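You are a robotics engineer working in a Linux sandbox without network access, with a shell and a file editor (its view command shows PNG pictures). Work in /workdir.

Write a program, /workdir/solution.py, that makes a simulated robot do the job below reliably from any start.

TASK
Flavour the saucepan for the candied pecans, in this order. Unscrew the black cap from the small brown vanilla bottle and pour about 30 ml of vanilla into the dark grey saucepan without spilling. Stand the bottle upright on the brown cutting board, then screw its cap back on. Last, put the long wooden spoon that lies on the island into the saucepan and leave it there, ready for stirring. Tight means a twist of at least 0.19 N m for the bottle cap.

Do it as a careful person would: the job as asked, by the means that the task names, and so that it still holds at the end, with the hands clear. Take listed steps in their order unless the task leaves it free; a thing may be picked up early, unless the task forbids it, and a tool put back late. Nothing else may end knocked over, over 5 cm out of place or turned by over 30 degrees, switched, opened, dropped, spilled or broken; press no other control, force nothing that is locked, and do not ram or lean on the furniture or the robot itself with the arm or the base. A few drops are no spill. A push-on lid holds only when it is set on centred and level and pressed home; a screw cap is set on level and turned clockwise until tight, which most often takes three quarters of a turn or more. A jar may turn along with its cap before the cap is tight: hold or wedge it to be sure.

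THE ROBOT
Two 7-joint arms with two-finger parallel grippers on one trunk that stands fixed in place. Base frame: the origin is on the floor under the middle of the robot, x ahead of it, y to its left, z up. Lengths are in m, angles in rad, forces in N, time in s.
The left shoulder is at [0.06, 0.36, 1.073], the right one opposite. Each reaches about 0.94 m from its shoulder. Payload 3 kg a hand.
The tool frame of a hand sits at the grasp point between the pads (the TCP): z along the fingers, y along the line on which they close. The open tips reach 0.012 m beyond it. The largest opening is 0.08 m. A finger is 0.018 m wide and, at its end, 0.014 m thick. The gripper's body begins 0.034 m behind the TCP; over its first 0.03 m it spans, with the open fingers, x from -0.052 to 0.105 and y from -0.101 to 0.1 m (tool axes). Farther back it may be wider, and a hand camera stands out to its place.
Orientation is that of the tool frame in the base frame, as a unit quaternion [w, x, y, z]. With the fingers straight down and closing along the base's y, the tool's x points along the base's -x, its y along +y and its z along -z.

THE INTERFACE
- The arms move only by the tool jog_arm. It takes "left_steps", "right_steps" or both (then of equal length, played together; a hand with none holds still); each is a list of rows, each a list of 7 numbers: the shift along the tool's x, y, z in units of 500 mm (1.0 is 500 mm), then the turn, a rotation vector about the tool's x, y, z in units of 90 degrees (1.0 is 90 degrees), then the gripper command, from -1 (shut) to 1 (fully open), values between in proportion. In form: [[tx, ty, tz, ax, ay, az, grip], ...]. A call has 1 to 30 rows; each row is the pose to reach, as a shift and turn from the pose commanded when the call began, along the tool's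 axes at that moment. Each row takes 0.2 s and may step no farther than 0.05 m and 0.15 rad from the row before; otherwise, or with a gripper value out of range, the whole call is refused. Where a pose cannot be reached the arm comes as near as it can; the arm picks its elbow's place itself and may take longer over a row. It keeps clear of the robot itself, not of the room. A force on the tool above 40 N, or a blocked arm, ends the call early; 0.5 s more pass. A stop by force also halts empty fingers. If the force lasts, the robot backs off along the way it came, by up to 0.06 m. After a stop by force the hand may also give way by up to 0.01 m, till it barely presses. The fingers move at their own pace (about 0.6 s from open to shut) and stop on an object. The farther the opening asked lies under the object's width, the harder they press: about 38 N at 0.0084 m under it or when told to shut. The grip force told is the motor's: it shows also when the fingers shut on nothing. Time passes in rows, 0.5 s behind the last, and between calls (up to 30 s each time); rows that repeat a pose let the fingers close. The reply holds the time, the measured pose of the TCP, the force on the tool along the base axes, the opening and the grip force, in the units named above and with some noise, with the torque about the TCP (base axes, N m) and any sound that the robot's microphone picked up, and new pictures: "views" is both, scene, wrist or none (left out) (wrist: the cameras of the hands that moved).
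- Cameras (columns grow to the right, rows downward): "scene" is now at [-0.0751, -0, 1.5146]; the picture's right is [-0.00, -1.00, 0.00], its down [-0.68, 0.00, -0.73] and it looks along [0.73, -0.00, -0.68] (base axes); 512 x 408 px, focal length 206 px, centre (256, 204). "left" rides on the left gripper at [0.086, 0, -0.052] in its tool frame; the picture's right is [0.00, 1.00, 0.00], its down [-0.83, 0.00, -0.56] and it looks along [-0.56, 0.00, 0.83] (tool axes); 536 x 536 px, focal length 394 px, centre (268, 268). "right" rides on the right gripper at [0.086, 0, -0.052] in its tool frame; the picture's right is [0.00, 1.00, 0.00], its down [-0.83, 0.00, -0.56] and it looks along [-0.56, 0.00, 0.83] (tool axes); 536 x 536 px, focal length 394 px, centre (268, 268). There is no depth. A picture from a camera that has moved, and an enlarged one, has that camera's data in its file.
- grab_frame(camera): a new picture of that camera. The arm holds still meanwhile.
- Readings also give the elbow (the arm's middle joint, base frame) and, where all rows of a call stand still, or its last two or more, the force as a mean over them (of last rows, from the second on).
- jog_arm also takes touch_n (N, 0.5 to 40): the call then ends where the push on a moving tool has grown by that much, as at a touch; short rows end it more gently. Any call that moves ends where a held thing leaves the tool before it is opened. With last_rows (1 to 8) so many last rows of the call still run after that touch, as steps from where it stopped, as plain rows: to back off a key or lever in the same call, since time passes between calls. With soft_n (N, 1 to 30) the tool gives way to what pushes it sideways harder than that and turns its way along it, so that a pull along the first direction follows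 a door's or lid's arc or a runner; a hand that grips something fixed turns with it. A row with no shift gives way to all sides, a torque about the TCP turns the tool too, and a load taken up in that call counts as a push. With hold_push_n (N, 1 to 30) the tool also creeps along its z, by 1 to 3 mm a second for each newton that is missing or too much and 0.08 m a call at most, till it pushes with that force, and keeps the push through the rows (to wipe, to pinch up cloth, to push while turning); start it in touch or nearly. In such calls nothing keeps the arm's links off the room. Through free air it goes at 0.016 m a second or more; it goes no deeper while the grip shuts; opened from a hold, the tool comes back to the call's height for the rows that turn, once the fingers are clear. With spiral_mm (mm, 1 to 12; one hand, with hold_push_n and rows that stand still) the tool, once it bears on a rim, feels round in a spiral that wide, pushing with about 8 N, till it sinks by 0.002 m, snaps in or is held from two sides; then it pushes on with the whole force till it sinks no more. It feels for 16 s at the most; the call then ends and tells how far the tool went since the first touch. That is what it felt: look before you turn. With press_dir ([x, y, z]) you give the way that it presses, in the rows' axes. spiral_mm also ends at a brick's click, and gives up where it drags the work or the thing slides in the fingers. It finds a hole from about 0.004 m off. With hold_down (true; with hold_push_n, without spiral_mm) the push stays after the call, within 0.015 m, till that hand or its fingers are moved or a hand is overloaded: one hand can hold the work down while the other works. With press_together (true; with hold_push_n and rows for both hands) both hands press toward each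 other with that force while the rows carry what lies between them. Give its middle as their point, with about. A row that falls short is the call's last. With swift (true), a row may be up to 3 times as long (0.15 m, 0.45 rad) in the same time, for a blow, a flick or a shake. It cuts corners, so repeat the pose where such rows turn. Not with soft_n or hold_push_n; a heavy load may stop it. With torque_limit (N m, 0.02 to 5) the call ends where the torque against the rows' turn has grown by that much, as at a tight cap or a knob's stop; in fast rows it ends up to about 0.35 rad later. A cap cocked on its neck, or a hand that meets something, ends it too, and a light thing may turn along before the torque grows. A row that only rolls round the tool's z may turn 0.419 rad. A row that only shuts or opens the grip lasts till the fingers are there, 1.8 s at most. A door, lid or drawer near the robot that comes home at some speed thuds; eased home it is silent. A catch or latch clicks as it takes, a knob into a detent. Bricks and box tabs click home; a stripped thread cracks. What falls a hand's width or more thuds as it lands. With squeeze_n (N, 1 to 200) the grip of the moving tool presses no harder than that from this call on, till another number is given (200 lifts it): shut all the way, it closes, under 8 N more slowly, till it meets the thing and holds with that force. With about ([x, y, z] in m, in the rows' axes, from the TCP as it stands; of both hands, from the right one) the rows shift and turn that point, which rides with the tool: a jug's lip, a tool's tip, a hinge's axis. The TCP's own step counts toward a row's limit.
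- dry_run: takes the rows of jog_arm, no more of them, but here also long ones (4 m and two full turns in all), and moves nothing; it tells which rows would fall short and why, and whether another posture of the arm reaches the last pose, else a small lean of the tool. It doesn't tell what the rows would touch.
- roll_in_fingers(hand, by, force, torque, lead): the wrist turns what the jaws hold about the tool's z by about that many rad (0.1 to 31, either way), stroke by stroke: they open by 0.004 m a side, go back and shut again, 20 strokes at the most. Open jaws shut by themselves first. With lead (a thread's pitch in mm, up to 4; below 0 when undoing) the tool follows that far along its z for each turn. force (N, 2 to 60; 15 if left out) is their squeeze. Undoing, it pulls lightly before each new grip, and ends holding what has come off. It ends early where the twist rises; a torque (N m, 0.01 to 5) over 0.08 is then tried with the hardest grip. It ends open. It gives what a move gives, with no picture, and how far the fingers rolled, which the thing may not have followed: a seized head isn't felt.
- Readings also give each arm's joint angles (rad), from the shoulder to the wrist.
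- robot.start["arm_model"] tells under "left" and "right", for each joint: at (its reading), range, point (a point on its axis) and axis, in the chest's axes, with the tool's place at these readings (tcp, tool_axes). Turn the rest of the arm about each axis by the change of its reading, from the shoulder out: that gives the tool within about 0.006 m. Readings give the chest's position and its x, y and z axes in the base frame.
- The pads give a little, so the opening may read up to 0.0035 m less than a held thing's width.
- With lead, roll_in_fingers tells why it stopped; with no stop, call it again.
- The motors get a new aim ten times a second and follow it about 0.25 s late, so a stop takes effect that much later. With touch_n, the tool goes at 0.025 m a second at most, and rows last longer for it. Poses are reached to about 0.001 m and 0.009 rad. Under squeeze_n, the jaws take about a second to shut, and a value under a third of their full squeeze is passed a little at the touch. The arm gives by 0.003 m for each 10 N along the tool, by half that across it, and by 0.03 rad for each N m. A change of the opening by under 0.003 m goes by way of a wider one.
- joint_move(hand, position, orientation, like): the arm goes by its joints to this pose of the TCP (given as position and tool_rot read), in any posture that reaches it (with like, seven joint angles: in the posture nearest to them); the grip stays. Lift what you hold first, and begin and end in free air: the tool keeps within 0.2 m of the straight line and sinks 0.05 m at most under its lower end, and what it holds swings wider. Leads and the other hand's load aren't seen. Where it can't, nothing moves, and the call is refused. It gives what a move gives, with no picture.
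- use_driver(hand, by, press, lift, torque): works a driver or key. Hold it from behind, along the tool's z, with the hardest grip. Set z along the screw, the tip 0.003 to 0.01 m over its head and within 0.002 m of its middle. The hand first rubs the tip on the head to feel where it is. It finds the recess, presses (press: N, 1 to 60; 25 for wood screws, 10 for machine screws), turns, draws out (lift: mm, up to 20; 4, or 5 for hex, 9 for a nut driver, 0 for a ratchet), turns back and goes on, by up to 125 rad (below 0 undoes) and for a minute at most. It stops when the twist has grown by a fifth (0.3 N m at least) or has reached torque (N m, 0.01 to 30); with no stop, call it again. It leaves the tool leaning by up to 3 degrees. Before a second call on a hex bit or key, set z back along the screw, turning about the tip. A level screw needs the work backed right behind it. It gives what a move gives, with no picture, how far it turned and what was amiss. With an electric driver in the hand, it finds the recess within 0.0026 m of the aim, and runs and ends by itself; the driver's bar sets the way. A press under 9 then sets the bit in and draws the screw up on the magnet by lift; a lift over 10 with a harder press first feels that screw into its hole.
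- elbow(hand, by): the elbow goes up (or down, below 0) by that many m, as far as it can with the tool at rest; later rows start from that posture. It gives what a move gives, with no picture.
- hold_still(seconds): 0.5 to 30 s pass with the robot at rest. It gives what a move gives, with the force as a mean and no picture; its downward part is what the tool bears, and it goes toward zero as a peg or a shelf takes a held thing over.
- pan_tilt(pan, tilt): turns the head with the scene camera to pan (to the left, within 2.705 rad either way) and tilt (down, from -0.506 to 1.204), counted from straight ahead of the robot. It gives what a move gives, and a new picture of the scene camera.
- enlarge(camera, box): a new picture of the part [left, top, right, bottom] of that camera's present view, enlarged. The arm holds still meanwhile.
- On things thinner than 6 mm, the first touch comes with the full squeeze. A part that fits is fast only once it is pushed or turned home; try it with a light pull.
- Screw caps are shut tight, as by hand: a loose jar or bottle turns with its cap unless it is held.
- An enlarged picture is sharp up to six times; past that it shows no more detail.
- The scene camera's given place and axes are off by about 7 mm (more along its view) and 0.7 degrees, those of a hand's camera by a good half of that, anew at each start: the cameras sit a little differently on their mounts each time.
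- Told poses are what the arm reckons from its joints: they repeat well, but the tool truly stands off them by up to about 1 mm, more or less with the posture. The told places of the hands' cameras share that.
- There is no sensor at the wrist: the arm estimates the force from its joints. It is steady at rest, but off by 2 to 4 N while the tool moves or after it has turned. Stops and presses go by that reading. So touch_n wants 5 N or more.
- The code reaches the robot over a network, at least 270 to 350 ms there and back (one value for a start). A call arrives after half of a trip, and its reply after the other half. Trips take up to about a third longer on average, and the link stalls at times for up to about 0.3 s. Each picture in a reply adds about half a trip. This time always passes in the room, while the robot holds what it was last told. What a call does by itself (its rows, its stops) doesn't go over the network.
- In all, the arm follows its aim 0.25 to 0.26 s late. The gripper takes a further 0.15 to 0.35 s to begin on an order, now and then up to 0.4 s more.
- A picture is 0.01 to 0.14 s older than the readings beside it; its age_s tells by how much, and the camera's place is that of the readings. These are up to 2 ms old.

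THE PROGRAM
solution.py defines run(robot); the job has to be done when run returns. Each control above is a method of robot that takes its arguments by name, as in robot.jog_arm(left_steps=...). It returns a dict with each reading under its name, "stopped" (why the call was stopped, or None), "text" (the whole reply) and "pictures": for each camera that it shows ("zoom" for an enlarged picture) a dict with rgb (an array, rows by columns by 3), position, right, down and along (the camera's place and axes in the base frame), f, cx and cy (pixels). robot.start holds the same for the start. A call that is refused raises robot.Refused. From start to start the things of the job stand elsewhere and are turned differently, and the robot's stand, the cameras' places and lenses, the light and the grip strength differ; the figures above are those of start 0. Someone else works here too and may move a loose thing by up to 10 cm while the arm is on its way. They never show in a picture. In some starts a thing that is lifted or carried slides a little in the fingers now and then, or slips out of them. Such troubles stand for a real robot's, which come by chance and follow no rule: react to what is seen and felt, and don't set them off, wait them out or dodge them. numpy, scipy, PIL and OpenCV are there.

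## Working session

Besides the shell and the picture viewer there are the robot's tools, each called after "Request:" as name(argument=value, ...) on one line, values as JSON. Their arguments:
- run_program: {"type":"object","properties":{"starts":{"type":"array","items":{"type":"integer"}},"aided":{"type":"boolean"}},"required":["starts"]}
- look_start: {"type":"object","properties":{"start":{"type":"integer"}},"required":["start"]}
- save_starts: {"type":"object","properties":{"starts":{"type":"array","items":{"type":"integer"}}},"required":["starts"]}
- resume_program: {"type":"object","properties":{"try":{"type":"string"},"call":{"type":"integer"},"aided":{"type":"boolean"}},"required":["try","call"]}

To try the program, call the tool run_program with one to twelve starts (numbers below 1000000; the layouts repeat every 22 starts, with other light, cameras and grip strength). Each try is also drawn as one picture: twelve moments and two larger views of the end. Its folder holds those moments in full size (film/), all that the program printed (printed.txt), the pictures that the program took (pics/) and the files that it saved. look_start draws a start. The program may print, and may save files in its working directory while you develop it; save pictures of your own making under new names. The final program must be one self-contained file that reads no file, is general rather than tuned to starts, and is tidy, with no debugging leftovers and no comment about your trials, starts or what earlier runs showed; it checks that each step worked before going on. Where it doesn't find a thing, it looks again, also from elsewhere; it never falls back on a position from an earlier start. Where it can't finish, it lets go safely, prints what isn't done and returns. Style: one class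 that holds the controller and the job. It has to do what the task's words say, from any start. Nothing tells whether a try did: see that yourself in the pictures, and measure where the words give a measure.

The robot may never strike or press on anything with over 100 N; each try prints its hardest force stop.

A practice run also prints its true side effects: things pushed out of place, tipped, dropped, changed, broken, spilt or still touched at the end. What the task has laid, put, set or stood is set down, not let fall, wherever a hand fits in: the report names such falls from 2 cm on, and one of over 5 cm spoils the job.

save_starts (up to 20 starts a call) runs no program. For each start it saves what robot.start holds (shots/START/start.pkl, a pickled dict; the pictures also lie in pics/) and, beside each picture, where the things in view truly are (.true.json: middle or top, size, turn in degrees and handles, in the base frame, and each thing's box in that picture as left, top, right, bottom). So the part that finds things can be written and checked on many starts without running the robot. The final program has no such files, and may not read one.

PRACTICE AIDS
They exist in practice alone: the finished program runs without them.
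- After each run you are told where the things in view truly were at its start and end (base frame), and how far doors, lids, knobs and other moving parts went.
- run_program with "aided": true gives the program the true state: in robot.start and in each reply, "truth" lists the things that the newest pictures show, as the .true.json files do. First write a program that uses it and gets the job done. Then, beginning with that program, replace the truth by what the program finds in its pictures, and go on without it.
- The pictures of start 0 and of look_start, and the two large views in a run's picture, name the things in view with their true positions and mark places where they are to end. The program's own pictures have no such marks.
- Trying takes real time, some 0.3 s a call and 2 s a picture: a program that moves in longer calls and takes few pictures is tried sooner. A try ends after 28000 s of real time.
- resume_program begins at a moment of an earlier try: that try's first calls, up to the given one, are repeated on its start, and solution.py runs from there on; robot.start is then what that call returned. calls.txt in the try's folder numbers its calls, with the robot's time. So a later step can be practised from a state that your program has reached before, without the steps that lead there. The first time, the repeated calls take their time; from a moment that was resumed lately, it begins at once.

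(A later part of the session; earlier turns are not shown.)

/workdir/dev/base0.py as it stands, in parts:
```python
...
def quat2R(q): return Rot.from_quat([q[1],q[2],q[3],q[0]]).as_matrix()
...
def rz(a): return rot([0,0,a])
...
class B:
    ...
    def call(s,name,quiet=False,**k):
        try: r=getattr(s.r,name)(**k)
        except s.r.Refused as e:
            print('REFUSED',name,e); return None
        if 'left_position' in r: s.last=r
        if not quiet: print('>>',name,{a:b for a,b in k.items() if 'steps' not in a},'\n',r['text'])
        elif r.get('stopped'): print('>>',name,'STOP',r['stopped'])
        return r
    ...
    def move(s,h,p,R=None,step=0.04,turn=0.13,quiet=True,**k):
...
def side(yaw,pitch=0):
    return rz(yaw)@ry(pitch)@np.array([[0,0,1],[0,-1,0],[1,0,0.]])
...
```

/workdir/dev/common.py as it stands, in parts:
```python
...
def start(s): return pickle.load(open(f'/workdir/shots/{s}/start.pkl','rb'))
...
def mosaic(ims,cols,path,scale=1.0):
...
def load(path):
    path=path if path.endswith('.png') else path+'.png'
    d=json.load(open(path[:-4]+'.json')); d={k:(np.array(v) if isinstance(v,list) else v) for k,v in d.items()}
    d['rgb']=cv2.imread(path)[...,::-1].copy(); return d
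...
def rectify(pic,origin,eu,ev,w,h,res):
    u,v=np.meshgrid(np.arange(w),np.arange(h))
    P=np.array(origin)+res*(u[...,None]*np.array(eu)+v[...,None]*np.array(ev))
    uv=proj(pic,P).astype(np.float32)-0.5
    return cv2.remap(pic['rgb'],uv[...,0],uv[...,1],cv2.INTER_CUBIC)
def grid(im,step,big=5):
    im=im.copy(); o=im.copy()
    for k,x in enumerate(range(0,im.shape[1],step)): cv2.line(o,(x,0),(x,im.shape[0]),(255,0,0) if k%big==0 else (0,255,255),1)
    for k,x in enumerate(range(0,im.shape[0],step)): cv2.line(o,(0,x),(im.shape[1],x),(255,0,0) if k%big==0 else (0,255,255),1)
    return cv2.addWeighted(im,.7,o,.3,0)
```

View /tmp/a.png

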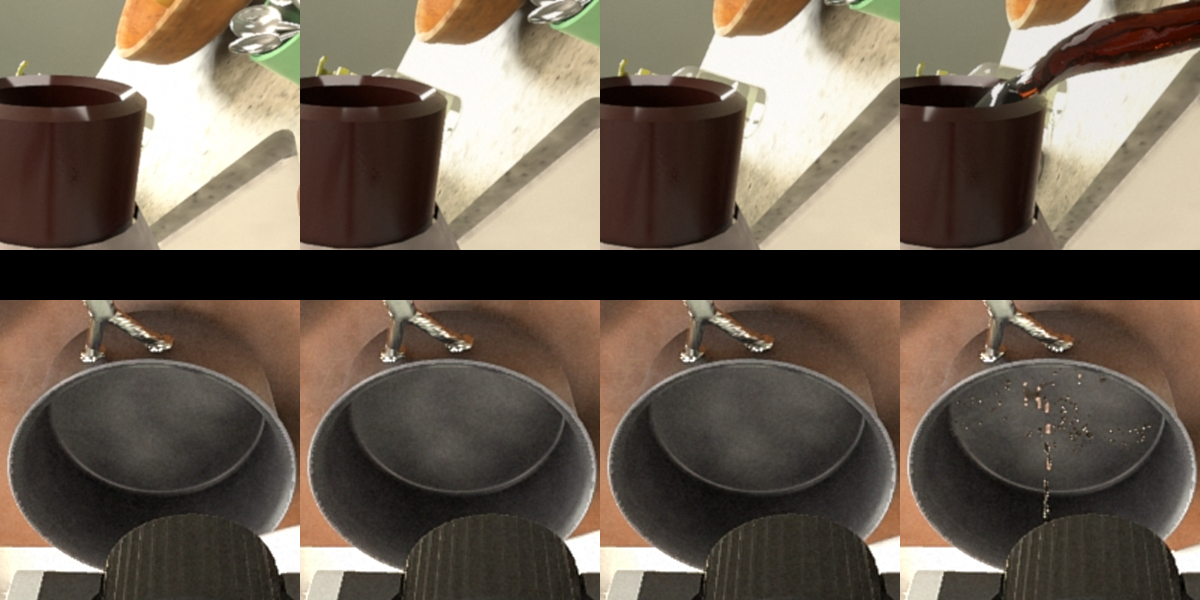

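```bash
cd /workdir; cat dev/base0.py > solution.py; cat >> solution.py <<'E'
def run(robot):
    b=B(robot)
    pan=np.array([0.6826,0.1762,1.015])
    yaw=0.5; d=rz(yaw)@[0,-1,0]; u=rz(yaw)@[1,0,0]
    def pose(phi):
        R=side(yaw)@rz(phi)
        p=pan-d*(0.035+0.076*np.sin(phi))-0.02*u; p[2]=1.075
        return p,R
    b.move('left',*pose(np.radians(74)),step=0.01)
    for deg in (76,78,80,82,84,86):
        r=b.move('left',*pose(np.radians(deg)),turn=0.06,views='wrist')
        for k in range(3):
            r=b.call('hold_still',True,seconds=[0.5,2,5][k]); print(r['clock'],np.degrees(np.arccos(b.pose('left')[1][2,0])))
            r=b.call('grab_frame',True,camera='left')
        r=b.call('enlarge',True,camera='right',box=[150,200,350,400]); print([t['name'] for t in r['truth']])
E
```

```text
(no output)
```

Request:
resume_program(try="007_start14", call=47, aided=true)

```text
start 14: the program ran to its end; ended at 208 s after 49 calls; force stops 1, the hardest at 45 N; side effects: vanilla tipped; vanilla is still touched; vanilla/cap is still touched; picture: runs/008_start14/film.png
truly, at the start (base frame, m): vanilla bottle middle [0.601, -0.172, 0.982], turned 155.0 degrees; saucepan middle [0.698, 0.089, 0.988], turned -80.0 degrees; cutting board top [0.722, 0.106, 0.921], turned 90.0 degrees; wooden spoon middle [0.5, 0.13, 0.921], turned 90.0 degrees; bottle cap middle [0.601, -0.172, 1.044], turned 155.0 degrees; cutting board middle [0.722, 0.106, 0.918], turned 89.0 degrees
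truly, at the end (base frame, m): vanilla bottle middle [0.616, 0.256, 1.075], turned -153.0 degrees; saucepan middle [0.7, 0.083, 0.988], turned -77.0 degrees; cutting board top [0.722, 0.106, 0.921], turned 90.0 degrees; wooden spoon middle [0.5, 0.13, 0.921], turned 90.0 degrees; bottle cap middle [0.664, 0.008, 1.224], turned 2.0 degrees; cutting board middle [0.722, 0.106, 0.918], turned 89.0 degrees; teaspoon middle [0.845, 0.085, 0.956], turned -77.0 degrees; patterned bowl middle [0.846, 0.039, 0.946], turned 100.0 degrees; tasting spoon middle [0.957, 0.259, 0.971], turned 101.0 degrees; tasting spoon middle [0.96, 0.262, 0.971], turned 52.0 degrees; green mug middle [0.962, 0.24, 0.958], turned -84.0 degrees; tasting spoon middle [0.966, 0.26, 0.972], turned -6.0 degrees; small green bowl middle [0.806, -0.263, 0.949], turned 90.0 degrees
truly, parts that move: island top drawer slides from 0 (shut) to 390 (open) mm: 0 at the start, 0 to 0 on the way, 0 at the end
ce on the tool passed its limit at 45 N (the readings are from after the stop); the commanded pose is now the measured one
move left [0.6132 0.2614 1.075 ] err [ 0.002  -0.001   0.0175] 0.0629 q [0.461, -0.084, -0.061, 2.468, -2.079, 1.086, -1.899] F [-3.0, 0.1, -4.2] t 127.4
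move left [0.6129 0.262  1.075 ] err [-0.0001  0.0011  0.0014] 0.0072 q [0.464, -0.038, -0.049, 2.482, -2.101, 1.164, -1.911] F [-2.0, 1.2, -3.7] t 128.7
130.2 75.80534846506612
133.5 75.80534846506612
139.8 75.80534846506612
['vanilla bottle', 'saucepan', 'cutting board', 'wooden spoon', 'bottle cap', 'cutting board', 'patterned bowl', 'green mug', 'small green bowl']
move left [0.6126 0.2626 1.075 ] err [-0.0003 -0.0002 -0.0008] 0.0086 q [0.466, -0.03, -0.045, 2.485, -2.11, 1.185, -1.934] F [-2.0, 0.0, -3.4] t 141.9
143.5 77.91634262777288
146.9 77.91634262777288
153.2 77.91634262777288
['vanilla bottle', 'saucepan', 'cutting board', 'wooden spoon', 'bottle cap', 'cutting board', 'patterned bowl', 'green mug', 'small green bowl']
move left [0.6124 0.263  1.075 ] err [0.0002 0.0007 0.0003] 0.0035 q [0.463, -0.037, -0.047, 2.485, -2.105, 1.169, -1.981] F [-2.5, 0.1, -3.7] t 155.5
157.0 80.13489030707919
160.5 80.13489030707919
166.8 80.13489030707919
['vanilla bottle', 'saucepan', 'cutting board', 'wooden spoon', 'bottle cap', 'cutting board', 'patterned bowl', 'green mug', 'small green bowl']
move left [0.6122 0.2634 1.075 ] err [ 0.0004 -0.0001 -0.0004] 0.0103 q [0.464, -0.031, -0.045, 2.482, -2.096, 1.18, -2.011] F [-1.4, 1.6, -5.3] t 168.9
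170.5 81.70815733484952
173.9 81.70815733484952
180.2 81.70815733484952
['vanilla bottle', 'saucepan', 'cutting board', 'wooden spoon', 'bottle cap', 'cutting board', 'patterned bowl', 'green mug', 'small green bowl']
move left [0.612  0.2637 1.075 ] err [0.0002 0.     0.0004] 0.0091 q [0.461, -0.037, -0.047, 2.487, -2.115, 1.171, -2.047] F [-2.0, 0.9, -3.8] t 182.4
183.9 84.19049778909185
187.3 84.19049778909185
193.7 84.19049778909185
['vanilla bottle', 'saucepan', 'cutting board', 'wooden spoon', 'bottle cap', 'cutting board', 'patterned bowl', 'green mug', 'small green bowl']
move left [0.6119 0.2639 1.075 ] err [ 0.0002 -0.0002 -0.0004] 0.0048 q [0.461, -0.037, -0.045, 2.485, -2.101, 1.171, -2.084] F [-2.0, 1.9, -4.4] t 195.7
197.2 86.02655848709685
200.6 86.02655848709685
207.0 86.02655848709685
['vanilla bottle', 'saucepan', 'cutting board', 'wooden spoon', 'bottle cap', 'cutting board', 'patterned bowl', 'green mug', 'small green bowl']
```

```bash
cd /workdir/dev; python3 -c "
from common import *
D='../runs/008_start14/pics/'
fs=sorted(glob.glob(D+'*.png'))[1:]
a=[cv2.resize(load(f)['rgb'][0:250,286:536] if 'left' in f else load(f)['rgb'],(220,220),interpolation=cv2.INTER_AREA) for f in fs]
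mosaic(a,5,'/tmp/a.png')"
```

```text
(no output)
```

View /tmp/a.png

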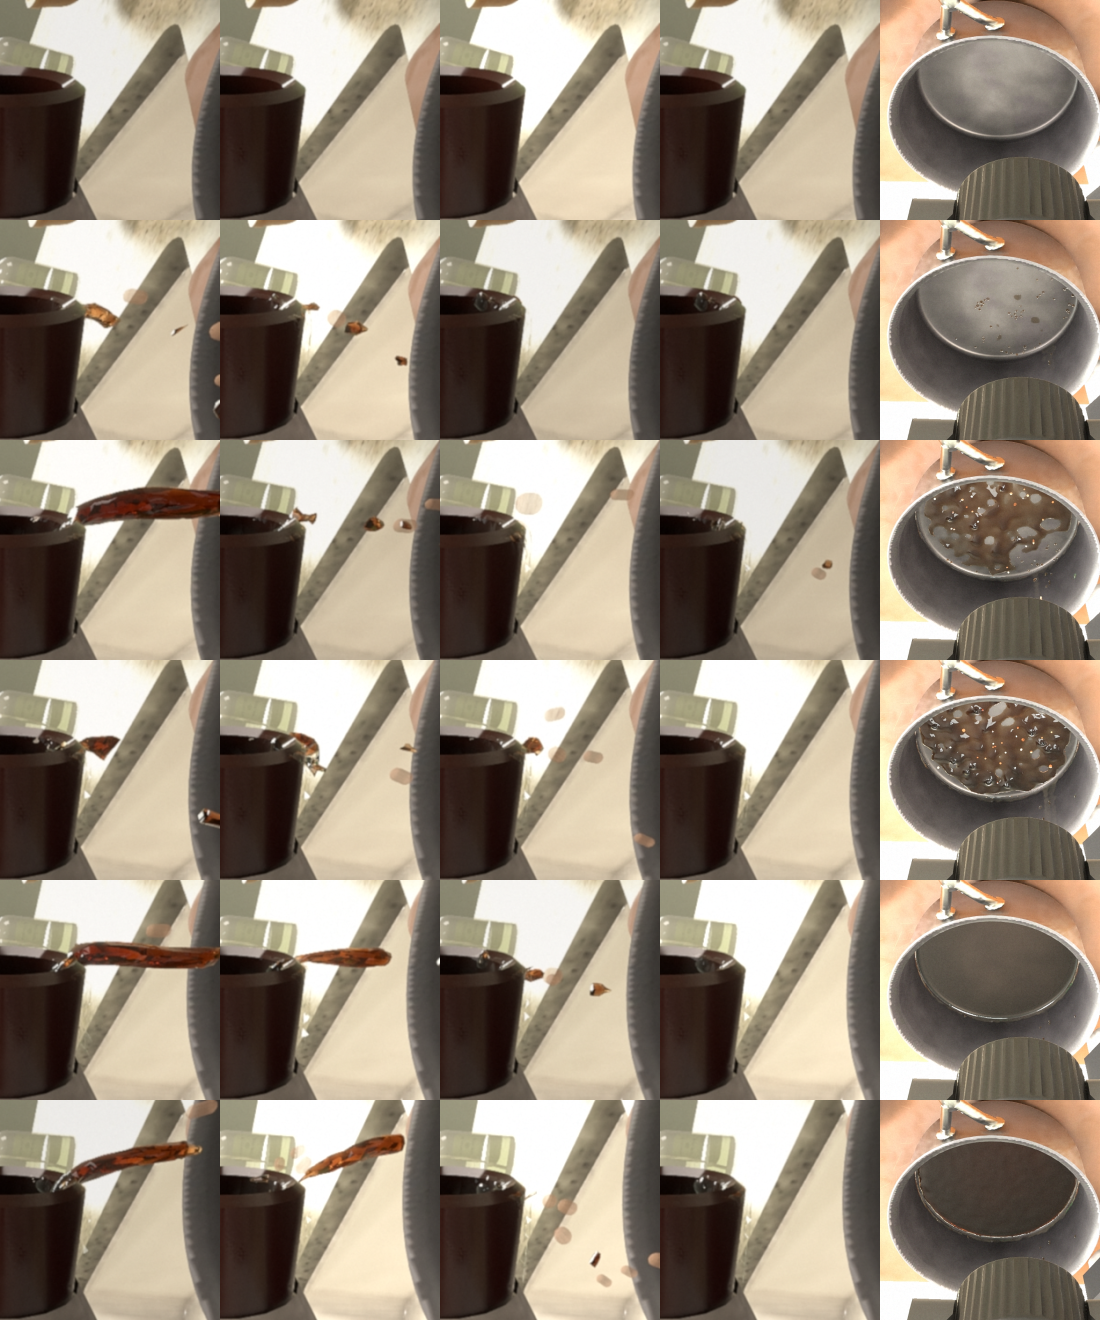

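```bash
cd /workdir; cat dev/base0.py > solution.py; cat >> solution.py <<'E'
def run(robot):
    b=B(robot)
    p=np.array([0.55,0.10,1.07])
    b.move('left',[0.55,0.10,1.13],side(0.3),step=0.02)
    b.move('left',p,side(0.3)@rz(np.radians(70)),turn=0.06)
    b.move('left',p,side(0.3)@rz(np.radians(82)),turn=0.01)
    b.call('hold_still',True,seconds=20)
    print(np.degrees(np.arccos(b.pose('left')[1][2,0])))
    b.move('left',p,side(0.3),turn=0.06)
E
```

```text
(no output)
```

Request:
resume_program(try="007_start14", call=33, aided=true)

```text
start 14: the program ran to its end; ended at 145 s after 5 calls; force stops 0; side effects: spilled 41 ml or g; vanilla is still touched; vanilla/cap is still touched; something was spilt; picture: runs/009_start14/film.png
truly, at the start (base frame, m): vanilla bottle middle [0.601, -0.172, 0.982], turned 155.0 degrees; saucepan middle [0.698, 0.089, 0.988], turned -80.0 degrees; cutting board top [0.722, 0.106, 0.921], turned 90.0 degrees; wooden spoon middle [0.5, 0.13, 0.921], turned 90.0 degrees; bottle cap middle [0.601, -0.172, 1.044], turned 155.0 degrees; cutting board middle [0.722, 0.106, 0.918], turned 89.0 degrees
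truly, at the end (base frame, m): vanilla bottle middle [0.55, 0.099, 1.078], turned 172.0 degrees; saucepan middle [0.698, 0.089, 0.988], turned -80.0 degrees; cutting board top [0.722, 0.106, 0.921], turned 90.0 degrees; wooden spoon middle [0.5, 0.13, 0.921], turned 90.0 degrees; bottle cap middle [0.623, -0.146, 1.217], turned 1.0 degrees; cutting board middle [0.722, 0.106, 0.918], turned 89.0 degrees; teaspoon middle [0.845, 0.085, 0.956], turned -77.0 degrees; patterned bowl middle [0.846, 0.039, 0.946], turned 100.0 degrees; sugar spoon middle [0.806, -0.235, 0.962], turned -88.0 degrees; small green bowl middle [0.806, -0.263, 0.949], turned 90.0 degrees; bag of pecans middle [0.56, -0.415, 0.97]; island top drawer middle [0.654, -0.12, 0.752], slid to 0.0 (shut 0.0, open 0.39); tasting spoon middle [0.964, 0.248, 0.972], turned -112.0 degrees; glass measuring cup middle [0.886, -0.392, 0.961], turned 58.0 degrees; tasting spoon middle [0.957, 0.259, 0.971], turned 101.0 degrees
truly, parts that move: island top drawer slides from 0 (shut) to 390 (open) mm: 0 at the start, 0 to 0 on the way, 0 at the end
move left [0.55 0.1  1.13] err [ 0.0003 -0.0002 -0.0007] 0.0041 q [0.67, -0.117, 0.094, 2.442, -1.929, 1.206, -0.749] F [-2.7, -1.0, -5.9] t 107.9
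move left [0.55 0.1  1.07] err [-0.0006 -0.0001  0.0004] 0.0079 q [0.648, 0.0, 0.131, 2.459, -1.96, 1.265, -1.836] F [-2.4, -0.5, -3.5] t 113.0
move left [0.55 0.1  1.07] err [0.0005 0.     0.0004] 0.0032 q [0.644, 0.003, 0.133, 2.459, -1.97, 1.269, -2.049] F [-2.2, 1.3, -4.0] t 118.2
82.03559760740328
move left [0.55 0.1  1.07] err [ 0.     -0.0002 -0.0001] 0.0081 q [0.628, 0.002, 0.148, 2.459, -1.965, 1.262, -0.627] F [-4.2, 0.2, -4.8] t 144.7
```

```bash
cd /workdir; cat dev/base0.py > solution.py; cat >> solution.py <<'E'
def run(robot):
    b=B(robot)
    pan=np.array([0.6826,0.1762,1.015])
    yaw=0.5; d=rz(yaw)@[0,-1,0]; u=rz(yaw)@[1,0,0]
    p=pan-d*0.09+[0,0,0.135]
    b.move('left',p,side(yaw),step=0.02,turn=0.06)
    b.move('left',p,side(yaw)@rz(np.radians(73)),turn=0.06)
    def tilt(r):
        c=r['pictures']['left']; x=-0.8274*c['down']-0.5616*c['along']; return np.degrees(np.arccos(x[2]))
    for k in range(16):
        r=b.call('jog_arm',True,left_steps=[[0,0,0,0,0,0.5/90,-1]],views='wrist'); print(r['clock'],tilt(r),r['left_position'],r['left_joint angles'])
    for k in range(10):
        r=b.call('jog_arm',True,left_steps=[[0,0,0,0,0,0,-1]],views='wrist'); print(r['clock'],tilt(r))
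    b.move('left',p,side(yaw),turn=0.06)
E
```

```text
(no output)
```

Request:
resume_program(try="007_start14", call=33)

```text
start 14: the program ran to its end; ended at 152 s after 29 calls; force stops 0; side effects: vanilla is still touched; vanilla/cap is still touched; picture: runs/010_start14/film.png
truly, at the start (base frame, m): vanilla bottle middle [0.601, -0.172, 0.982], turned 155.0 degrees; saucepan middle [0.698, 0.089, 0.988], turned -80.0 degrees; cutting board top [0.722, 0.106, 0.921], turned 90.0 degrees; wooden spoon middle [0.5, 0.13, 0.921], turned 90.0 degrees; bottle cap middle [0.601, -0.172, 1.044], turned 155.0 degrees; cutting board middle [0.722, 0.106, 0.918], turned 89.0 degrees
truly, at the end (base frame, m): vanilla bottle middle [0.64, 0.255, 1.159], turned -177.0 degrees; saucepan middle [0.698, 0.089, 0.988], turned -80.0 degrees; cutting board top [0.722, 0.106, 0.921], turned 90.0 degrees; wooden spoon middle [0.5, 0.13, 0.921], turned 90.0 degrees; bottle cap middle [0.623, -0.146, 1.217], turned 1.0 degrees; cutting board middle [0.722, 0.106, 0.918], turned 89.0 degrees; teaspoon middle [0.845, 0.085, 0.956], turned -77.0 degrees; sugar spoon middle [0.806, -0.235, 0.962], turned -88.0 degrees; small green bowl middle [0.806, -0.263, 0.949], turned 90.0 degrees; tasting spoon middle [0.957, 0.259, 0.971], turned 101.0 degrees; tasting spoon middle [0.964, 0.248, 0.972], turned -112.0 degrees; patterned bowl middle [0.846, 0.039, 0.946], turned 100.0 degrees; tasting spoon middle [0.96, 0.262, 0.971], turned 52.0 degrees; tasting spoon middle [0.966, 0.26, 0.972], turned -6.0 degrees; green mug middle [0.962, 0.24, 0.958], turned -84.0 degrees; bag of pecans middle [0.56, -0.415, 0.97]
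truly, parts that move: island top drawer slides from 0 (shut) to 390 (open) mm: 0 at the start, 0 to 0 on the way, 0 at the end
move left [0.6395 0.2552 1.15  ] err [ 0.0002 -0.0001  0.0005] 0.0028 q [0.469, -0.101, -0.079, 2.363, -2.051, 1.066, -0.754] F [-4.7, -0.4, -5.5] t 109.3
move left [0.6395 0.2552 1.15  ] err [ 0.0001 -0.0003  0.0002] 0.0038 q [0.426, -0.101, -0.037, 2.363, -2.054, 1.066, -2.028] F [-2.5, 0.5, -2.5] t 114.5
115.6 73.68256159118174 [0.6398, 0.2552, 1.15] [0.426, -0.101, -0.037, 2.363, -2.053, 1.061, -2.042]
116.8 74.148868165044 [0.6396, 0.2551, 1.1491] [0.426, -0.099, -0.037, 2.365, -2.056, 1.065, -2.046]
118.2 74.55965038439348 [0.6397, 0.2551, 1.1497] [0.424, -0.099, -0.037, 2.365, -2.058, 1.068, -2.053]
119.4 75.16285134168788 [0.639, 0.255, 1.1502] [0.424, -0.105, -0.035, 2.367, -2.053, 1.063, -2.066]
120.6 75.66536928838751 [0.639, 0.255, 1.1491] [0.424, -0.101, -0.035, 2.367, -2.056, 1.066, -2.072]
121.8 76.0764116866251 [0.6393, 0.255, 1.1496] [0.424, -0.101, -0.035, 2.367, -2.058, 1.068, -2.077]
123.1 76.675537268279 [0.6394, 0.2552, 1.1499] [0.424, -0.103, -0.035, 2.365, -2.054, 1.063, -2.093]
124.3 77.1359042894207 [0.6395, 0.2551, 1.1491] [0.424, -0.099, -0.035, 2.367, -2.058, 1.068, -2.096]
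125.5 77.76815333728382 [0.6396, 0.2551, 1.15] [0.422, -0.103, -0.035, 2.363, -2.053, 1.061, -2.114]
126.7 78.2018315907772 [0.6396, 0.2552, 1.1491] [0.422, -0.099, -0.033, 2.365, -2.056, 1.065, -2.115]
128.0 78.62342537948393 [0.6396, 0.255, 1.1499] [0.422, -0.099, -0.033, 2.365, -2.058, 1.066, -2.122]
129.2 79.29603115216983 [0.6396, 0.255, 1.1503] [0.422, -0.101, -0.033, 2.363, -2.053, 1.061, -2.14]
130.4 79.73567897145065 [0.6397, 0.2549, 1.1501] [0.422, -0.101, -0.033, 2.363, -2.056, 1.065, -2.143]
131.6 79.71468487982314 [0.6397, 0.2549, 1.1501] [0.422, -0.101, -0.033, 2.363, -2.056, 1.065, -2.143]
132.8 80.63712355584569 [0.6398, 0.255, 1.1494] [0.421, -0.099, -0.033, 2.363, -2.054, 1.061, -2.161]
134.1 81.08151023943105 [0.639, 0.2549, 1.1497] [0.421, -0.103, -0.031, 2.367, -2.056, 1.065, -2.168]
135.2 81.06059941282867
136.5 81.05580043679845
137.7 81.05580043679845
138.9 81.05580043679845
140.1 81.05580043679845
141.3 81.05580043679845
142.5 81.05580043679845
143.7 81.05580043679845
144.9 81.05580043679845
146.2 81.05580043679845
move left [0.6395 0.2552 1.15  ] err [0.0005 0.     0.0004] 0.0064 q [0.431, -0.099, -0.04, 2.361, -2.047, 1.07, -0.763] F [-3.8, 1.4, -5.1] t 152.0
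```

```bash
cd /workdir/dev; python3 -c "
from common import *
D='../runs/010_start14/pics/'
fs=sorted(glob.glob(D+'*left.png'))[-20:]
a=[load(f)['rgb'][0:220,296:536] for f in fs]
mosaic(a,5,'/tmp/a.png')"; tail -1 ../runs/010*/calls.txt; cd ..; cat dev/base0.py > solution.py; cat >> solution.py <<'E'
def run(robot):
    b=B(robot)
    p=np.array([0.52,0.10,1.13])
    b.move('left',p,side(0.3),step=0.02)
    b.move('left',p,side(0.3)@rz(np.radians(70)),turn=0.1)
    b.move('left',p,side(0.3)@rz(np.radians(140)),turn=0.03)
    b.call('hold_still',True,seconds=15)
    b.call('grab_frame',True,camera='left')
E
```

```text
62 152.0 s jog_arm
```

View /tmp/a.png

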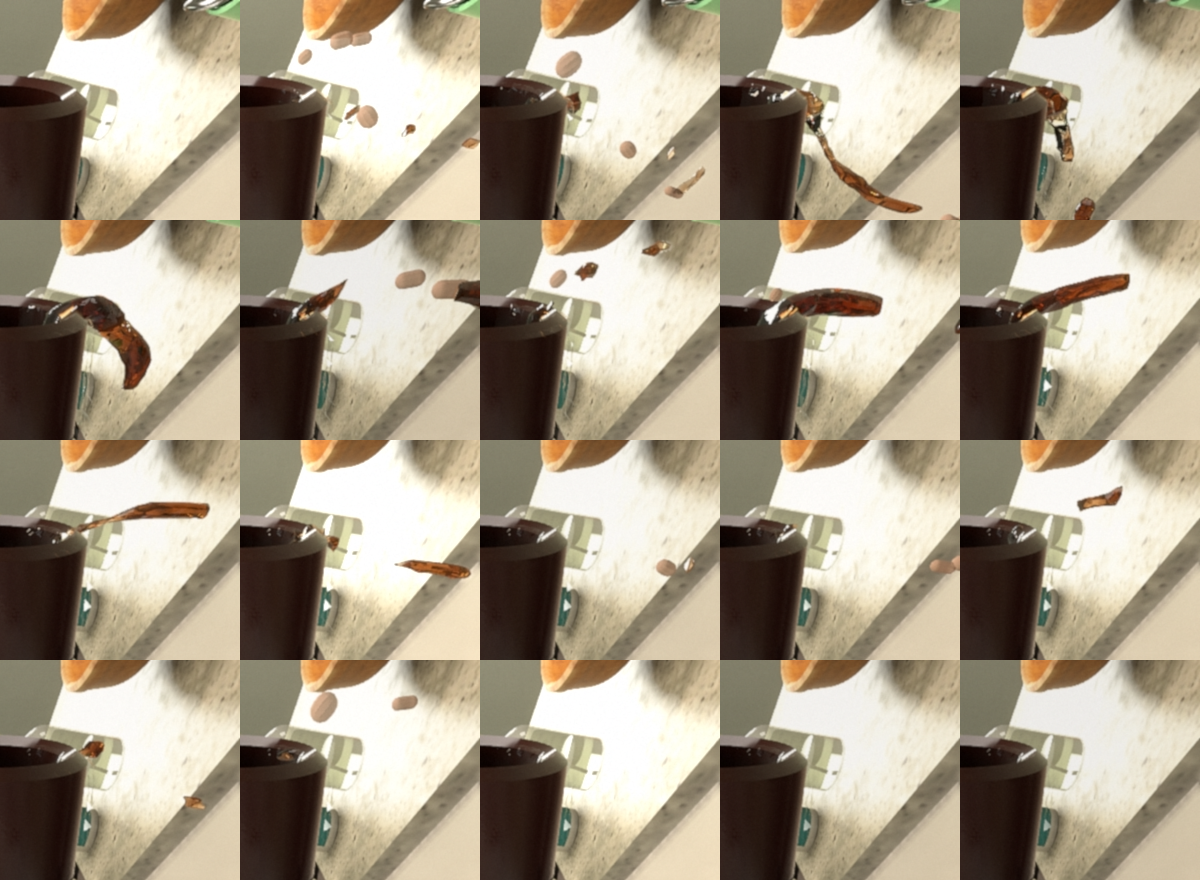

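Request:
resume_program(try="007_start14", call=33)

```text
start 14: the program ran to its end; ended at 138 s after 6 calls; force stops 0; side effects: vanilla tipped; spilled 170 ml or g; vanilla is still touched; vanilla/cap is still touched; something was spilt; picture: runs/011_start14/film.png
truly, at the start (base frame, m): vanilla bottle middle [0.601, -0.172, 0.982], turned 155.0 degrees; saucepan middle [0.698, 0.089, 0.988], turned -80.0 degrees; cutting board top [0.722, 0.106, 0.921], turned 90.0 degrees; wooden spoon middle [0.5, 0.13, 0.921], turned 90.0 degrees; bottle cap middle [0.601, -0.172, 1.044], turned 155.0 degrees; cutting board middle [0.722, 0.106, 0.918], turned 89.0 degrees
truly, at the end (base frame, m): vanilla bottle middle [0.522, 0.094, 1.123], turned -143.0 degrees; saucepan middle [0.698, 0.089, 0.988], turned -80.0 degrees; cutting board top [0.722, 0.106, 0.921], turned 90.0 degrees; wooden spoon middle [0.5, 0.13, 0.921], turned 90.0 degrees; bottle cap middle [0.623, -0.146, 1.217], turned 1.0 degrees; cutting board middle [0.722, 0.106, 0.918], turned 89.0 degrees; sugar spoon middle [0.806, -0.235, 0.962], turned -88.0 degrees; small green bowl middle [0.806, -0.263, 0.949], turned 90.0 degrees; bag of pecans middle [0.56, -0.415, 0.97]; teaspoon middle [0.845, 0.085, 0.956], turned -77.0 degrees; patterned bowl middle [0.846, 0.039, 0.946], turned 100.0 degrees; glass measuring cup middle [0.886, -0.392, 0.961], turned 58.0 degrees
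truly, parts that move: island top drawer slides from 0 (shut) to 390 (open) mm: 0 at the start, 0 to 0 on the way, 0 at the end
move left [0.52 0.1  1.13] err [ 0.0007  0.0001 -0.0003] 0.0041 q [0.695, -0.178, 0.124, 2.51, -1.883, 1.239, -0.752] F [-2.7, -0.5, -4.4] t 108.1
move left [0.52 0.1  1.13] err [-0.0002  0.0002 -0.0001] 0.0071 q [0.648, -0.185, 0.169, 2.512, -1.878, 1.223, -1.965] F [-2.4, 1.9, -4.0] t 111.6
move left [0.52 0.1  1.13] err [-0.0003 -0.0003 -0.0007] 0.0028 q [0.599, -0.183, 0.216, 2.51, -1.876, 1.218, -3.187] F [-0.4, 2.1, -3.2] t 121.4
```

Request:
resume_program(try="010_start14", call=62)

```text
start 14: the program ran to its end; ended at 185 s after 6 calls; force stops 0; side effects: vanilla tipped; spilled 143 ml or g; vanilla is still touched; vanilla/cap is still touched; something was spilt; picture: runs/012_start14/film.png
truly, at the start (base frame, m): vanilla bottle middle [0.601, -0.172, 0.982], turned 155.0 degrees; saucepan middle [0.698, 0.089, 0.988], turned -80.0 degrees; cutting board top [0.722, 0.106, 0.921], turned 90.0 degrees; wooden spoon middle [0.5, 0.13, 0.921], turned 90.0 degrees; bottle cap middle [0.601, -0.172, 1.044], turned 155.0 degrees; cutting board middle [0.722, 0.106, 0.918], turned 89.0 degrees
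truly, at the end (base frame, m): vanilla bottle middle [0.522, 0.095, 1.123], turned -143.0 degrees; saucepan middle [0.698, 0.089, 0.988], turned -80.0 degrees; cutting board top [0.722, 0.106, 0.921], turned 90.0 degrees; wooden spoon middle [0.5, 0.13, 0.921], turned 90.0 degrees; bottle cap middle [0.623, -0.146, 1.217], turned 1.0 degrees; cutting board middle [0.722, 0.106, 0.918], turned 89.0 degrees; sugar spoon middle [0.806, -0.235, 0.962], turned -88.0 degrees; small green bowl middle [0.806, -0.263, 0.949], turned 90.0 degrees; bag of pecans middle [0.56, -0.415, 0.97]; teaspoon middle [0.845, 0.085, 0.956], turned -77.0 degrees; patterned bowl middle [0.846, 0.039, 0.946], turned 100.0 degrees; glass measuring cup middle [0.886, -0.392, 0.961], turned 58.0 degrees
truly, parts that move: island top drawer slides from 0 (shut) to 390 (open) mm: 0 at the start, 0 to 0 on the way, 0 at the end
move left [0.52 0.1  1.13] err [ 0.     -0.0002  0.0002] 0.0047 q [0.688, -0.182, 0.131, 2.51, -1.876, 1.232, -0.75] F [-3.4, 2.1, -3.5] t 154.8
move left [0.52 0.1  1.13] err [ 0.0004 -0.0001  0.    ] 0.0067 q [0.639, -0.183, 0.175, 2.51, -1.874, 1.22, -1.969] F [-1.7, 0.9, -4.0] t 158.3
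move left [0.52 0.1  1.13] err [ 0.      0.0005 -0.0002] 0.0039 q [0.592, -0.185, 0.222, 2.51, -1.873, 1.216, -3.194] F [-0.7, 1.5, -3.1] t 168.3
```

```bash
cd /workdir/dev; ls -l --time-style=full-iso ../runs/*/film.png ../runs/*/solution.py | awk '{print $7,$9}' | sort | tail -12; python3 -c "
from common import *
from base0 import *
ims=[]
for s in (0,1,2,3):
  d=start(s)
  for h in ('left',):
    p=np.array(d[h+'_position']);R=quat2R(d[h+'_tool_rot']);pic=d['pictures'][h]
    r=rectify(pic,p+R@[0.009,-0.07,0.025],R[:,1],-R[:,2],1400,500,0.0001)
    r=(255*(r/255)**0.6).astype(np.uint8)
    ims.append(grid(r,100)[:,list(range(0,400))+list(range(1000,1400))])
mosaic(ims,2,'/tmp/a.png')
for s in range(8):
  d=start(s)
  for h in ('left','right'):
    p=np.array(d[h+'_position']);R=quat2R(d[h+'_tool_rot']);pic=d['pictures'][h]
    print(s,h,(R.T@(pic['position']-p)).round(4),(R.T@pic['along']).round(4),(R.T@pic['right']).round(4),pic['f'],pic['cx'],pic['cy'])
  pic=d['pictures']['scene'];print(pic['position'],pic['f'],pic['cx'],pic['cy'])
"
```

```text
00:00:00.000000000 ../runs/011_start14/film.png
00:00:00.000000000 ../runs/012_start14/film.png
01:54:30.022549992 ../runs/003_start0/solution.py
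01:57:39.059417773 ../runs/004_start14/solution.py
01:58:37.149314500 ../runs/005_start14/solution.py
02:01:23.639412723 ../runs/006_start14/solution.py
02:08:19.765798292 ../runs/007_start14/solution.py
02:15:42.000951471 ../runs/008_start14/solution.py
02:35:51.106829131 ../runs/009_start14/solution.py
02:44:04.726507965 ../runs/010_start14/solution.py
02:57:26.202038964 ../runs/011_start14/solution.py
03:03:08.641951403 ../runs/012_start14/solution.py
0 left [ 0.0854 -0.001  -0.0517] [-5.616e-01 -4.000e-04  8.274e-01] [2.e-04 1.e+00 6.e-04] 393.8 268.0 268.0
0 right [ 0.0874 -0.0005 -0.0524] [-0.5618  0.      0.8273] [9.e-04 1.e+00 5.e-04] 393.8 268.0 268.0
[-0.0751 -0.      1.5146] 206.1 256.0 204.0
1 left [ 0.0852 -0.0003 -0.0517] [-0.5612 -0.001   0.8277] [5.0e-04 1.0e+00 1.5e-03] 393.8 268.0 268.0
1 right [ 0.0866 -0.0007 -0.0529] [-0.5614 -0.0021  0.8277] [-0.0012  1.      0.0019] 393.8 268.0 268.0
[-0.0658  0.0062  1.5388] 229.1 256.0 204.0
2 left [ 0.0862  0.0007 -0.0519] [-5.623e-01 -6.000e-04  8.269e-01] [-5.e-04  1.e+00  4.e-04] 393.8 268.0 268.0
2 right [ 0.0859 -0.0006 -0.0524] [-5.632e-01 -4.000e-04  8.264e-01] [-1.e-04  1.e+00  3.e-04] 393.8 268.0 268.0
[-0.0767  0.0144  1.5137] 256.8 256.0 204.0
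3 left [ 0.086  -0.0008 -0.0521] [-5.608e-01 -1.000e-04  8.280e-01] [0.e+00 1.e+00 1.e-04] 393.8 268.0 268.0
3 right [ 0.0865 -0.0004 -0.0518] [-5.610e-01  5.000e-04  8.278e-01] [-1.e-04  1.e+00 -6.e-04] 393.8 268.0 268.0
[-7.1500e-02  1.1000e-03  1.5216e+00] 266.2 256.0 204.0
4 left [ 0.0872 -0.001  -0.052 ] [-5.632e-01  6.000e-04  8.263e-01] [-2.e-04  1.e+00 -9.e-04] 393.8 268.0 268.0
4 right [ 0.0872  0.0006 -0.0525] [-5.629e-01  6.000e-04  8.266e-01] [ 1.e-04  1.e+00 -6.e-04] 393.8 268.0 268.0
[-0.074   0.0217  1.5218] 221.3 256.0 204.0
5 left [ 0.0838  0.0012 -0.0479] [-0.5629  0.0014  0.8266] [ 1.5e-03  1.0e+00 -6.0e-04] 393.8 268.0 268.0
5 right [ 0.0856 -0.0003 -0.0525] [-5.621e-01  7.000e-04  8.270e-01] [0.0012 1.     0.    ] 393.8 268.0 268.0
[-0.0671  0.0078  1.5344] 199.7 256.0 204.0
6 left [ 0.0852 -0.001  -0.0507] [-0.5614  0.0024  0.8276] [ 0.0018  1.     -0.0017] 393.8 268.0 268.0
6 right [ 0.0873 -0.0004 -0.0524] [-0.5613  0.0024  0.8276] [ 0.0013  1.     -0.002 ] 393.8 268.0 268.0
[-0.0716  0.0027  1.5215] 260.5 256.0 204.0
7 left [ 0.087   0.0008 -0.0521] [-5.627e-01 -3.000e-04  8.267e-01] [-9.e-04  1.e+00 -3.e-04] 393.8 268.0 268.0
7 right [ 0.0856  0.0007 -0.0528] [-0.5621  0.      0.8271] [-4.e-04  1.e+00 -3.e-04] 393.8 268.0 268.0
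[-0.076   0.0071  1.5133] 199.0 256.0 204.0
```

View /tmp/a.png

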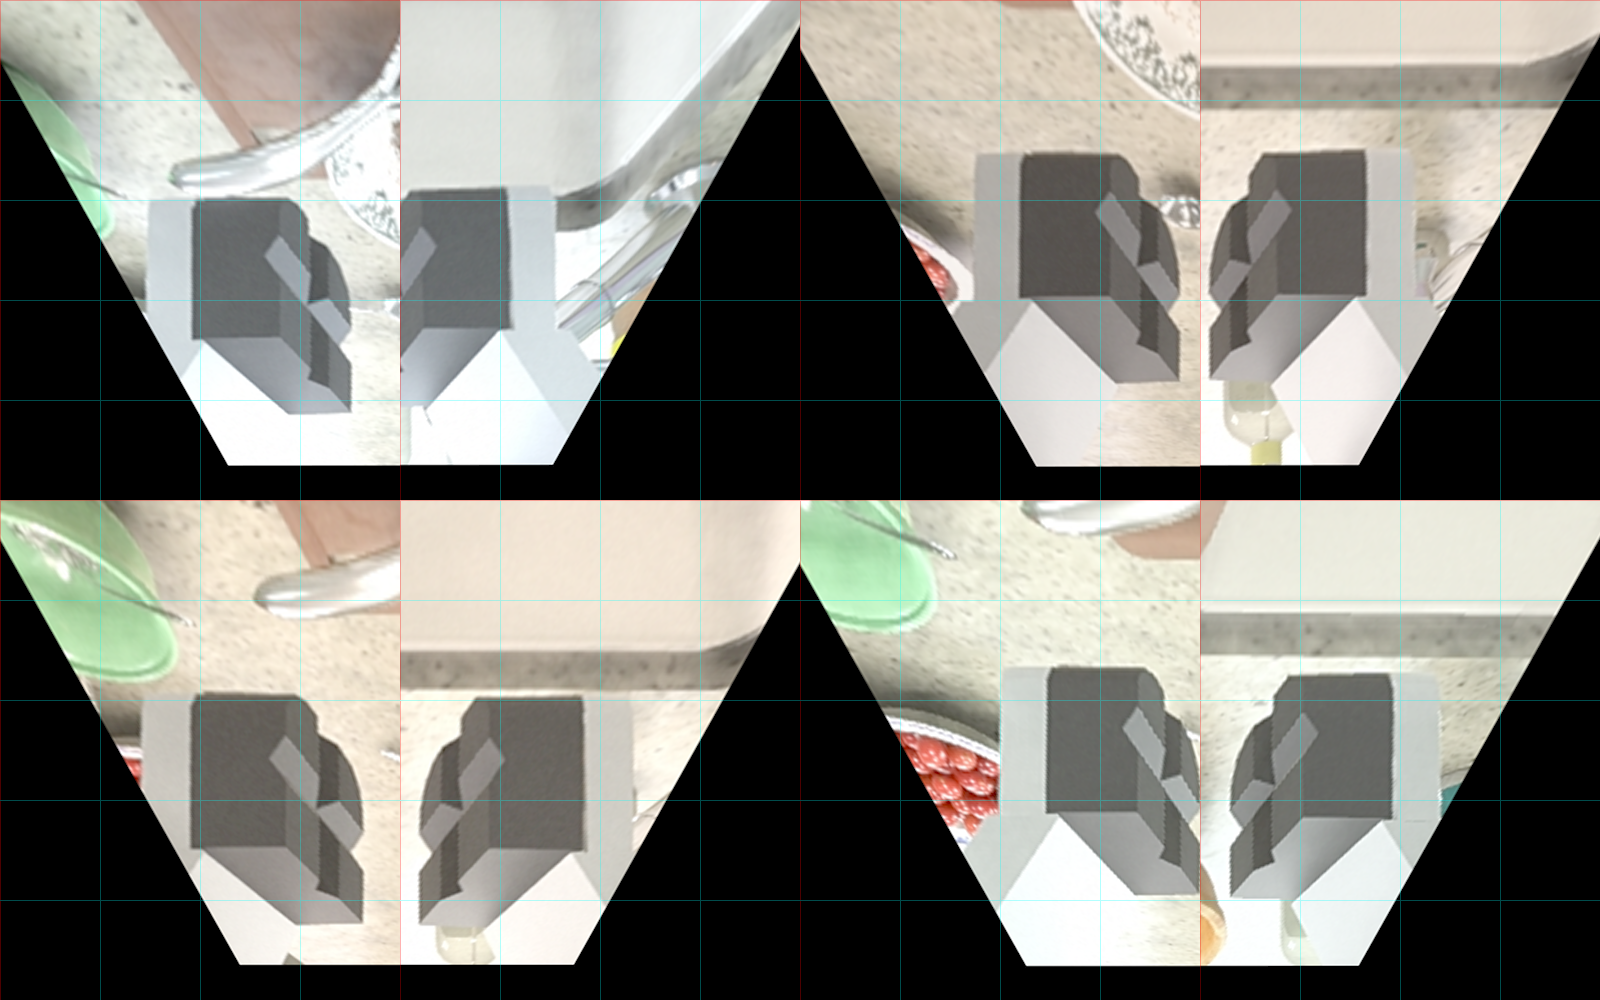

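Request:
save_starts(starts=[40,41,42,43,44,45,46,47,48,49,50,51,52,53,54,55,56,57,58,59])

```text
shots/40: start.pkl, pics/000_scene.true.json, pics/000_right.true.json, pics/000_left.true.json
shots/41: start.pkl, pics/000_scene.true.json, pics/000_right.true.json, pics/000_left.true.json
shots/42: start.pkl, pics/000_scene.true.json, pics/000_right.true.json, pics/000_left.true.json
shots/43: start.pkl, pics/000_scene.true.json, pics/000_right.true.json, pics/000_left.true.json
shots/44: start.pkl, pics/000_scene.true.json, pics/000_right.true.json, pics/000_left.true.json
shots/45: start.pkl, pics/000_scene.true.json, pics/000_right.true.json, pics/000_left.true.json
shots/46: start.pkl, pics/000_scene.true.json, pics/000_right.true.json, pics/000_left.true.json
shots/47: start.pkl, pics/000_scene.true.json, pics/000_right.true.json, pics/000_left.true.json
shots/48: start.pkl, pics/000_scene.true.json, pics/000_right.true.json, pics/000_left.true.json
shots/49: start.pkl, pics/000_scene.true.json, pics/000_right.true.json, pics/000_left.true.json
shots/50: start.pkl, pics/000_scene.true.json, pics/000_right.true.json, pics/000_left.true.json
shots/51: start.pkl, pics/000_scene.true.json, pics/000_right.true.json, pics/000_left.true.json
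shots/52: start.pkl, pics/000_scene.true.json, pics/000_right.true.json, pics/000_left.true.json
shots/53: start.pkl, pics/000_scene.true.json, pics/000_right.true.json, pics/000_left.true.json
shots/54: start.pkl, pics/000_scene.true.json, pics/000_right.true.json, pics/000_left.true.json
shots/55: start.pkl, pics/000_scene.true.json, pics/000_right.true.json, pics/000_left.true.json
shots/56: start.pkl, pics/000_scene.true.json, pics/000_right.true.json, pics/000_left.true.json
shots/57: start.pkl, pics/000_scene.true.json, pics/000_right.true.json, pics/000_left.true.json
shots/58: start.pkl, pics/000_scene.true.json, pics/000_right.true.json, pics/000_left.true.json
shots/59: start.pkl, pics/000_scene.true.json, pics/000_right.true.json, pics/000_left.true.json
```

```bash
cd /workdir/dev; cat > cal.py <<'E'
from common import *
from base0 import *
from scipy.optimize import minimize
from scipy.ndimage import map_coordinates
CP=np.array([0.086,0,-0.052]); CA=np.array([[0,1,0],[-0.8274,0,-0.5616],[-0.5616,0,0.8274]])
def model(gap=0.08):
    P=[];N=[]
    t=np.linspace(0.12,0.88,10)
    for s in (-1,1):
        yi=s*gap/2; yo=s*(gap/2+0.009)
        for a,b,n in (([.008,yo,-.0075],[.008,yo,.0075],[0,s,0]),([.008,yi,.0075],[.008,yo,.0075],[0,0,1]),([.008,yi,-.0075],[.008,yo,-.0075],[0,0,-1]),([.008,yo-s*.001,-.0075],[-.008,yo-s*.001,-.0075],[0,s,0])):
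            P.append(np.array(a)+t[:,None]*(np.array(b)-a));N.append(np.tile(n,(10,1)))
    return np.concatenate(P),np.concatenate(N)
def calib(pic):
    g=np.log(cv2.cvtColor(pic['rgb'],cv2.COLOR_RGB2GRAY).astype(np.float32)+10)
    g=cv2.GaussianBlur(g,(0,0),0.8)
    P,N=model()
    def samp(Q,x):
        c=(Q-CP)@CA.T-x[...,None,:3]
        r=x[...,None,3]
        u=(c[...,0]+r*c[...,1])/c[...,2];v=(c[...,1]-r*c[...,0])/c[...,2]
        return map_coordinates(g,[v*pic['f']+pic['cy']-.5,u*pic['f']+pic['cx']-.5],order=1,mode='nearest')
    def score(x,w): return np.tanh((samp(P+w*N,x)-samp(P-w*N,x))/0.5).mean(-1)
    a=np.arange(-0.009,0.0091,0.001)
    G=np.stack(np.meshgrid(a,a,a*1.5,[0]),-1).reshape(-1,4)
    x=G[score(G,0.001).argmax()]
    sc=np.array([1e-3,1e-3,1e-3,0.01])
    for w in (0.0006,0.0002):
        r=minimize(lambda y:-score(y*sc,w),x/sc,method='Nelder-Mead',options=dict(initial_simplex=x/sc+np.r_[np.zeros((1,4)),np.eye(4)*.5],xatol=.01,fatol=1e-4)); x=r.x*sc
    return x,score(x,0.0006)
if __name__=='__main__':
    X=[];ims=[]
    for s in range(60):
        for h in ('left','right'):
            pic=start(s)['pictures'][h]
            x,sc=calib(pic); X.append(np.r_[x*1000,sc])
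            q=dict(pic,position=CP+x[:3]@CA,right=CA[0]+x[3]*CA[1],down=CA[1]-x[3]*CA[0],along=CA[2])
            ims.append(rectify(q,[0.008,-0.07,0.025],[0,1,0],[0,0,-1],1400,500,0.0001)[:,list(range(0,400))+list(range(1000,1400))])
    X=np.array(X);np.set_printoptions(precision=2,suppress=True)
    print(X.mean(0),X.std(0),X.min(0),X.max(0),sep='\n')
    o=np.argsort(X[:,4]); print(o[:5],X[o[:5]])
    mosaic([grid((255*(i/255)**.6).astype(np.uint8),50,2) for i in [np.mean(ims,0)]+[ims[k] for k in o[:3]]],2,'/tmp/a.png',0.8)
E
time python3 cal.py
```

```text
[ 0.12  1.54 -2.16  0.43  0.91]
[2.59 2.24 5.05 4.64 0.03]
[ -5.18  -3.84 -10.76 -14.05   0.78]
[ 8.37  6.91 11.95 10.54  0.94]
[13 41 85 45 17] [[ 1.87  1.51 -7.43 -2.32  0.78]
 [ 1.39  3.16 11.95  3.78  0.8 ]
 [-0.2   2.34 -3.81 -0.63  0.8 ]
 [ 2.81  3.71 -0.37 -1.7   0.81]
 [-0.23  2.35  6.73 -0.89  0.84]]
real	0m26.116s
user	0m22.845s
sys	0m4.229s
```

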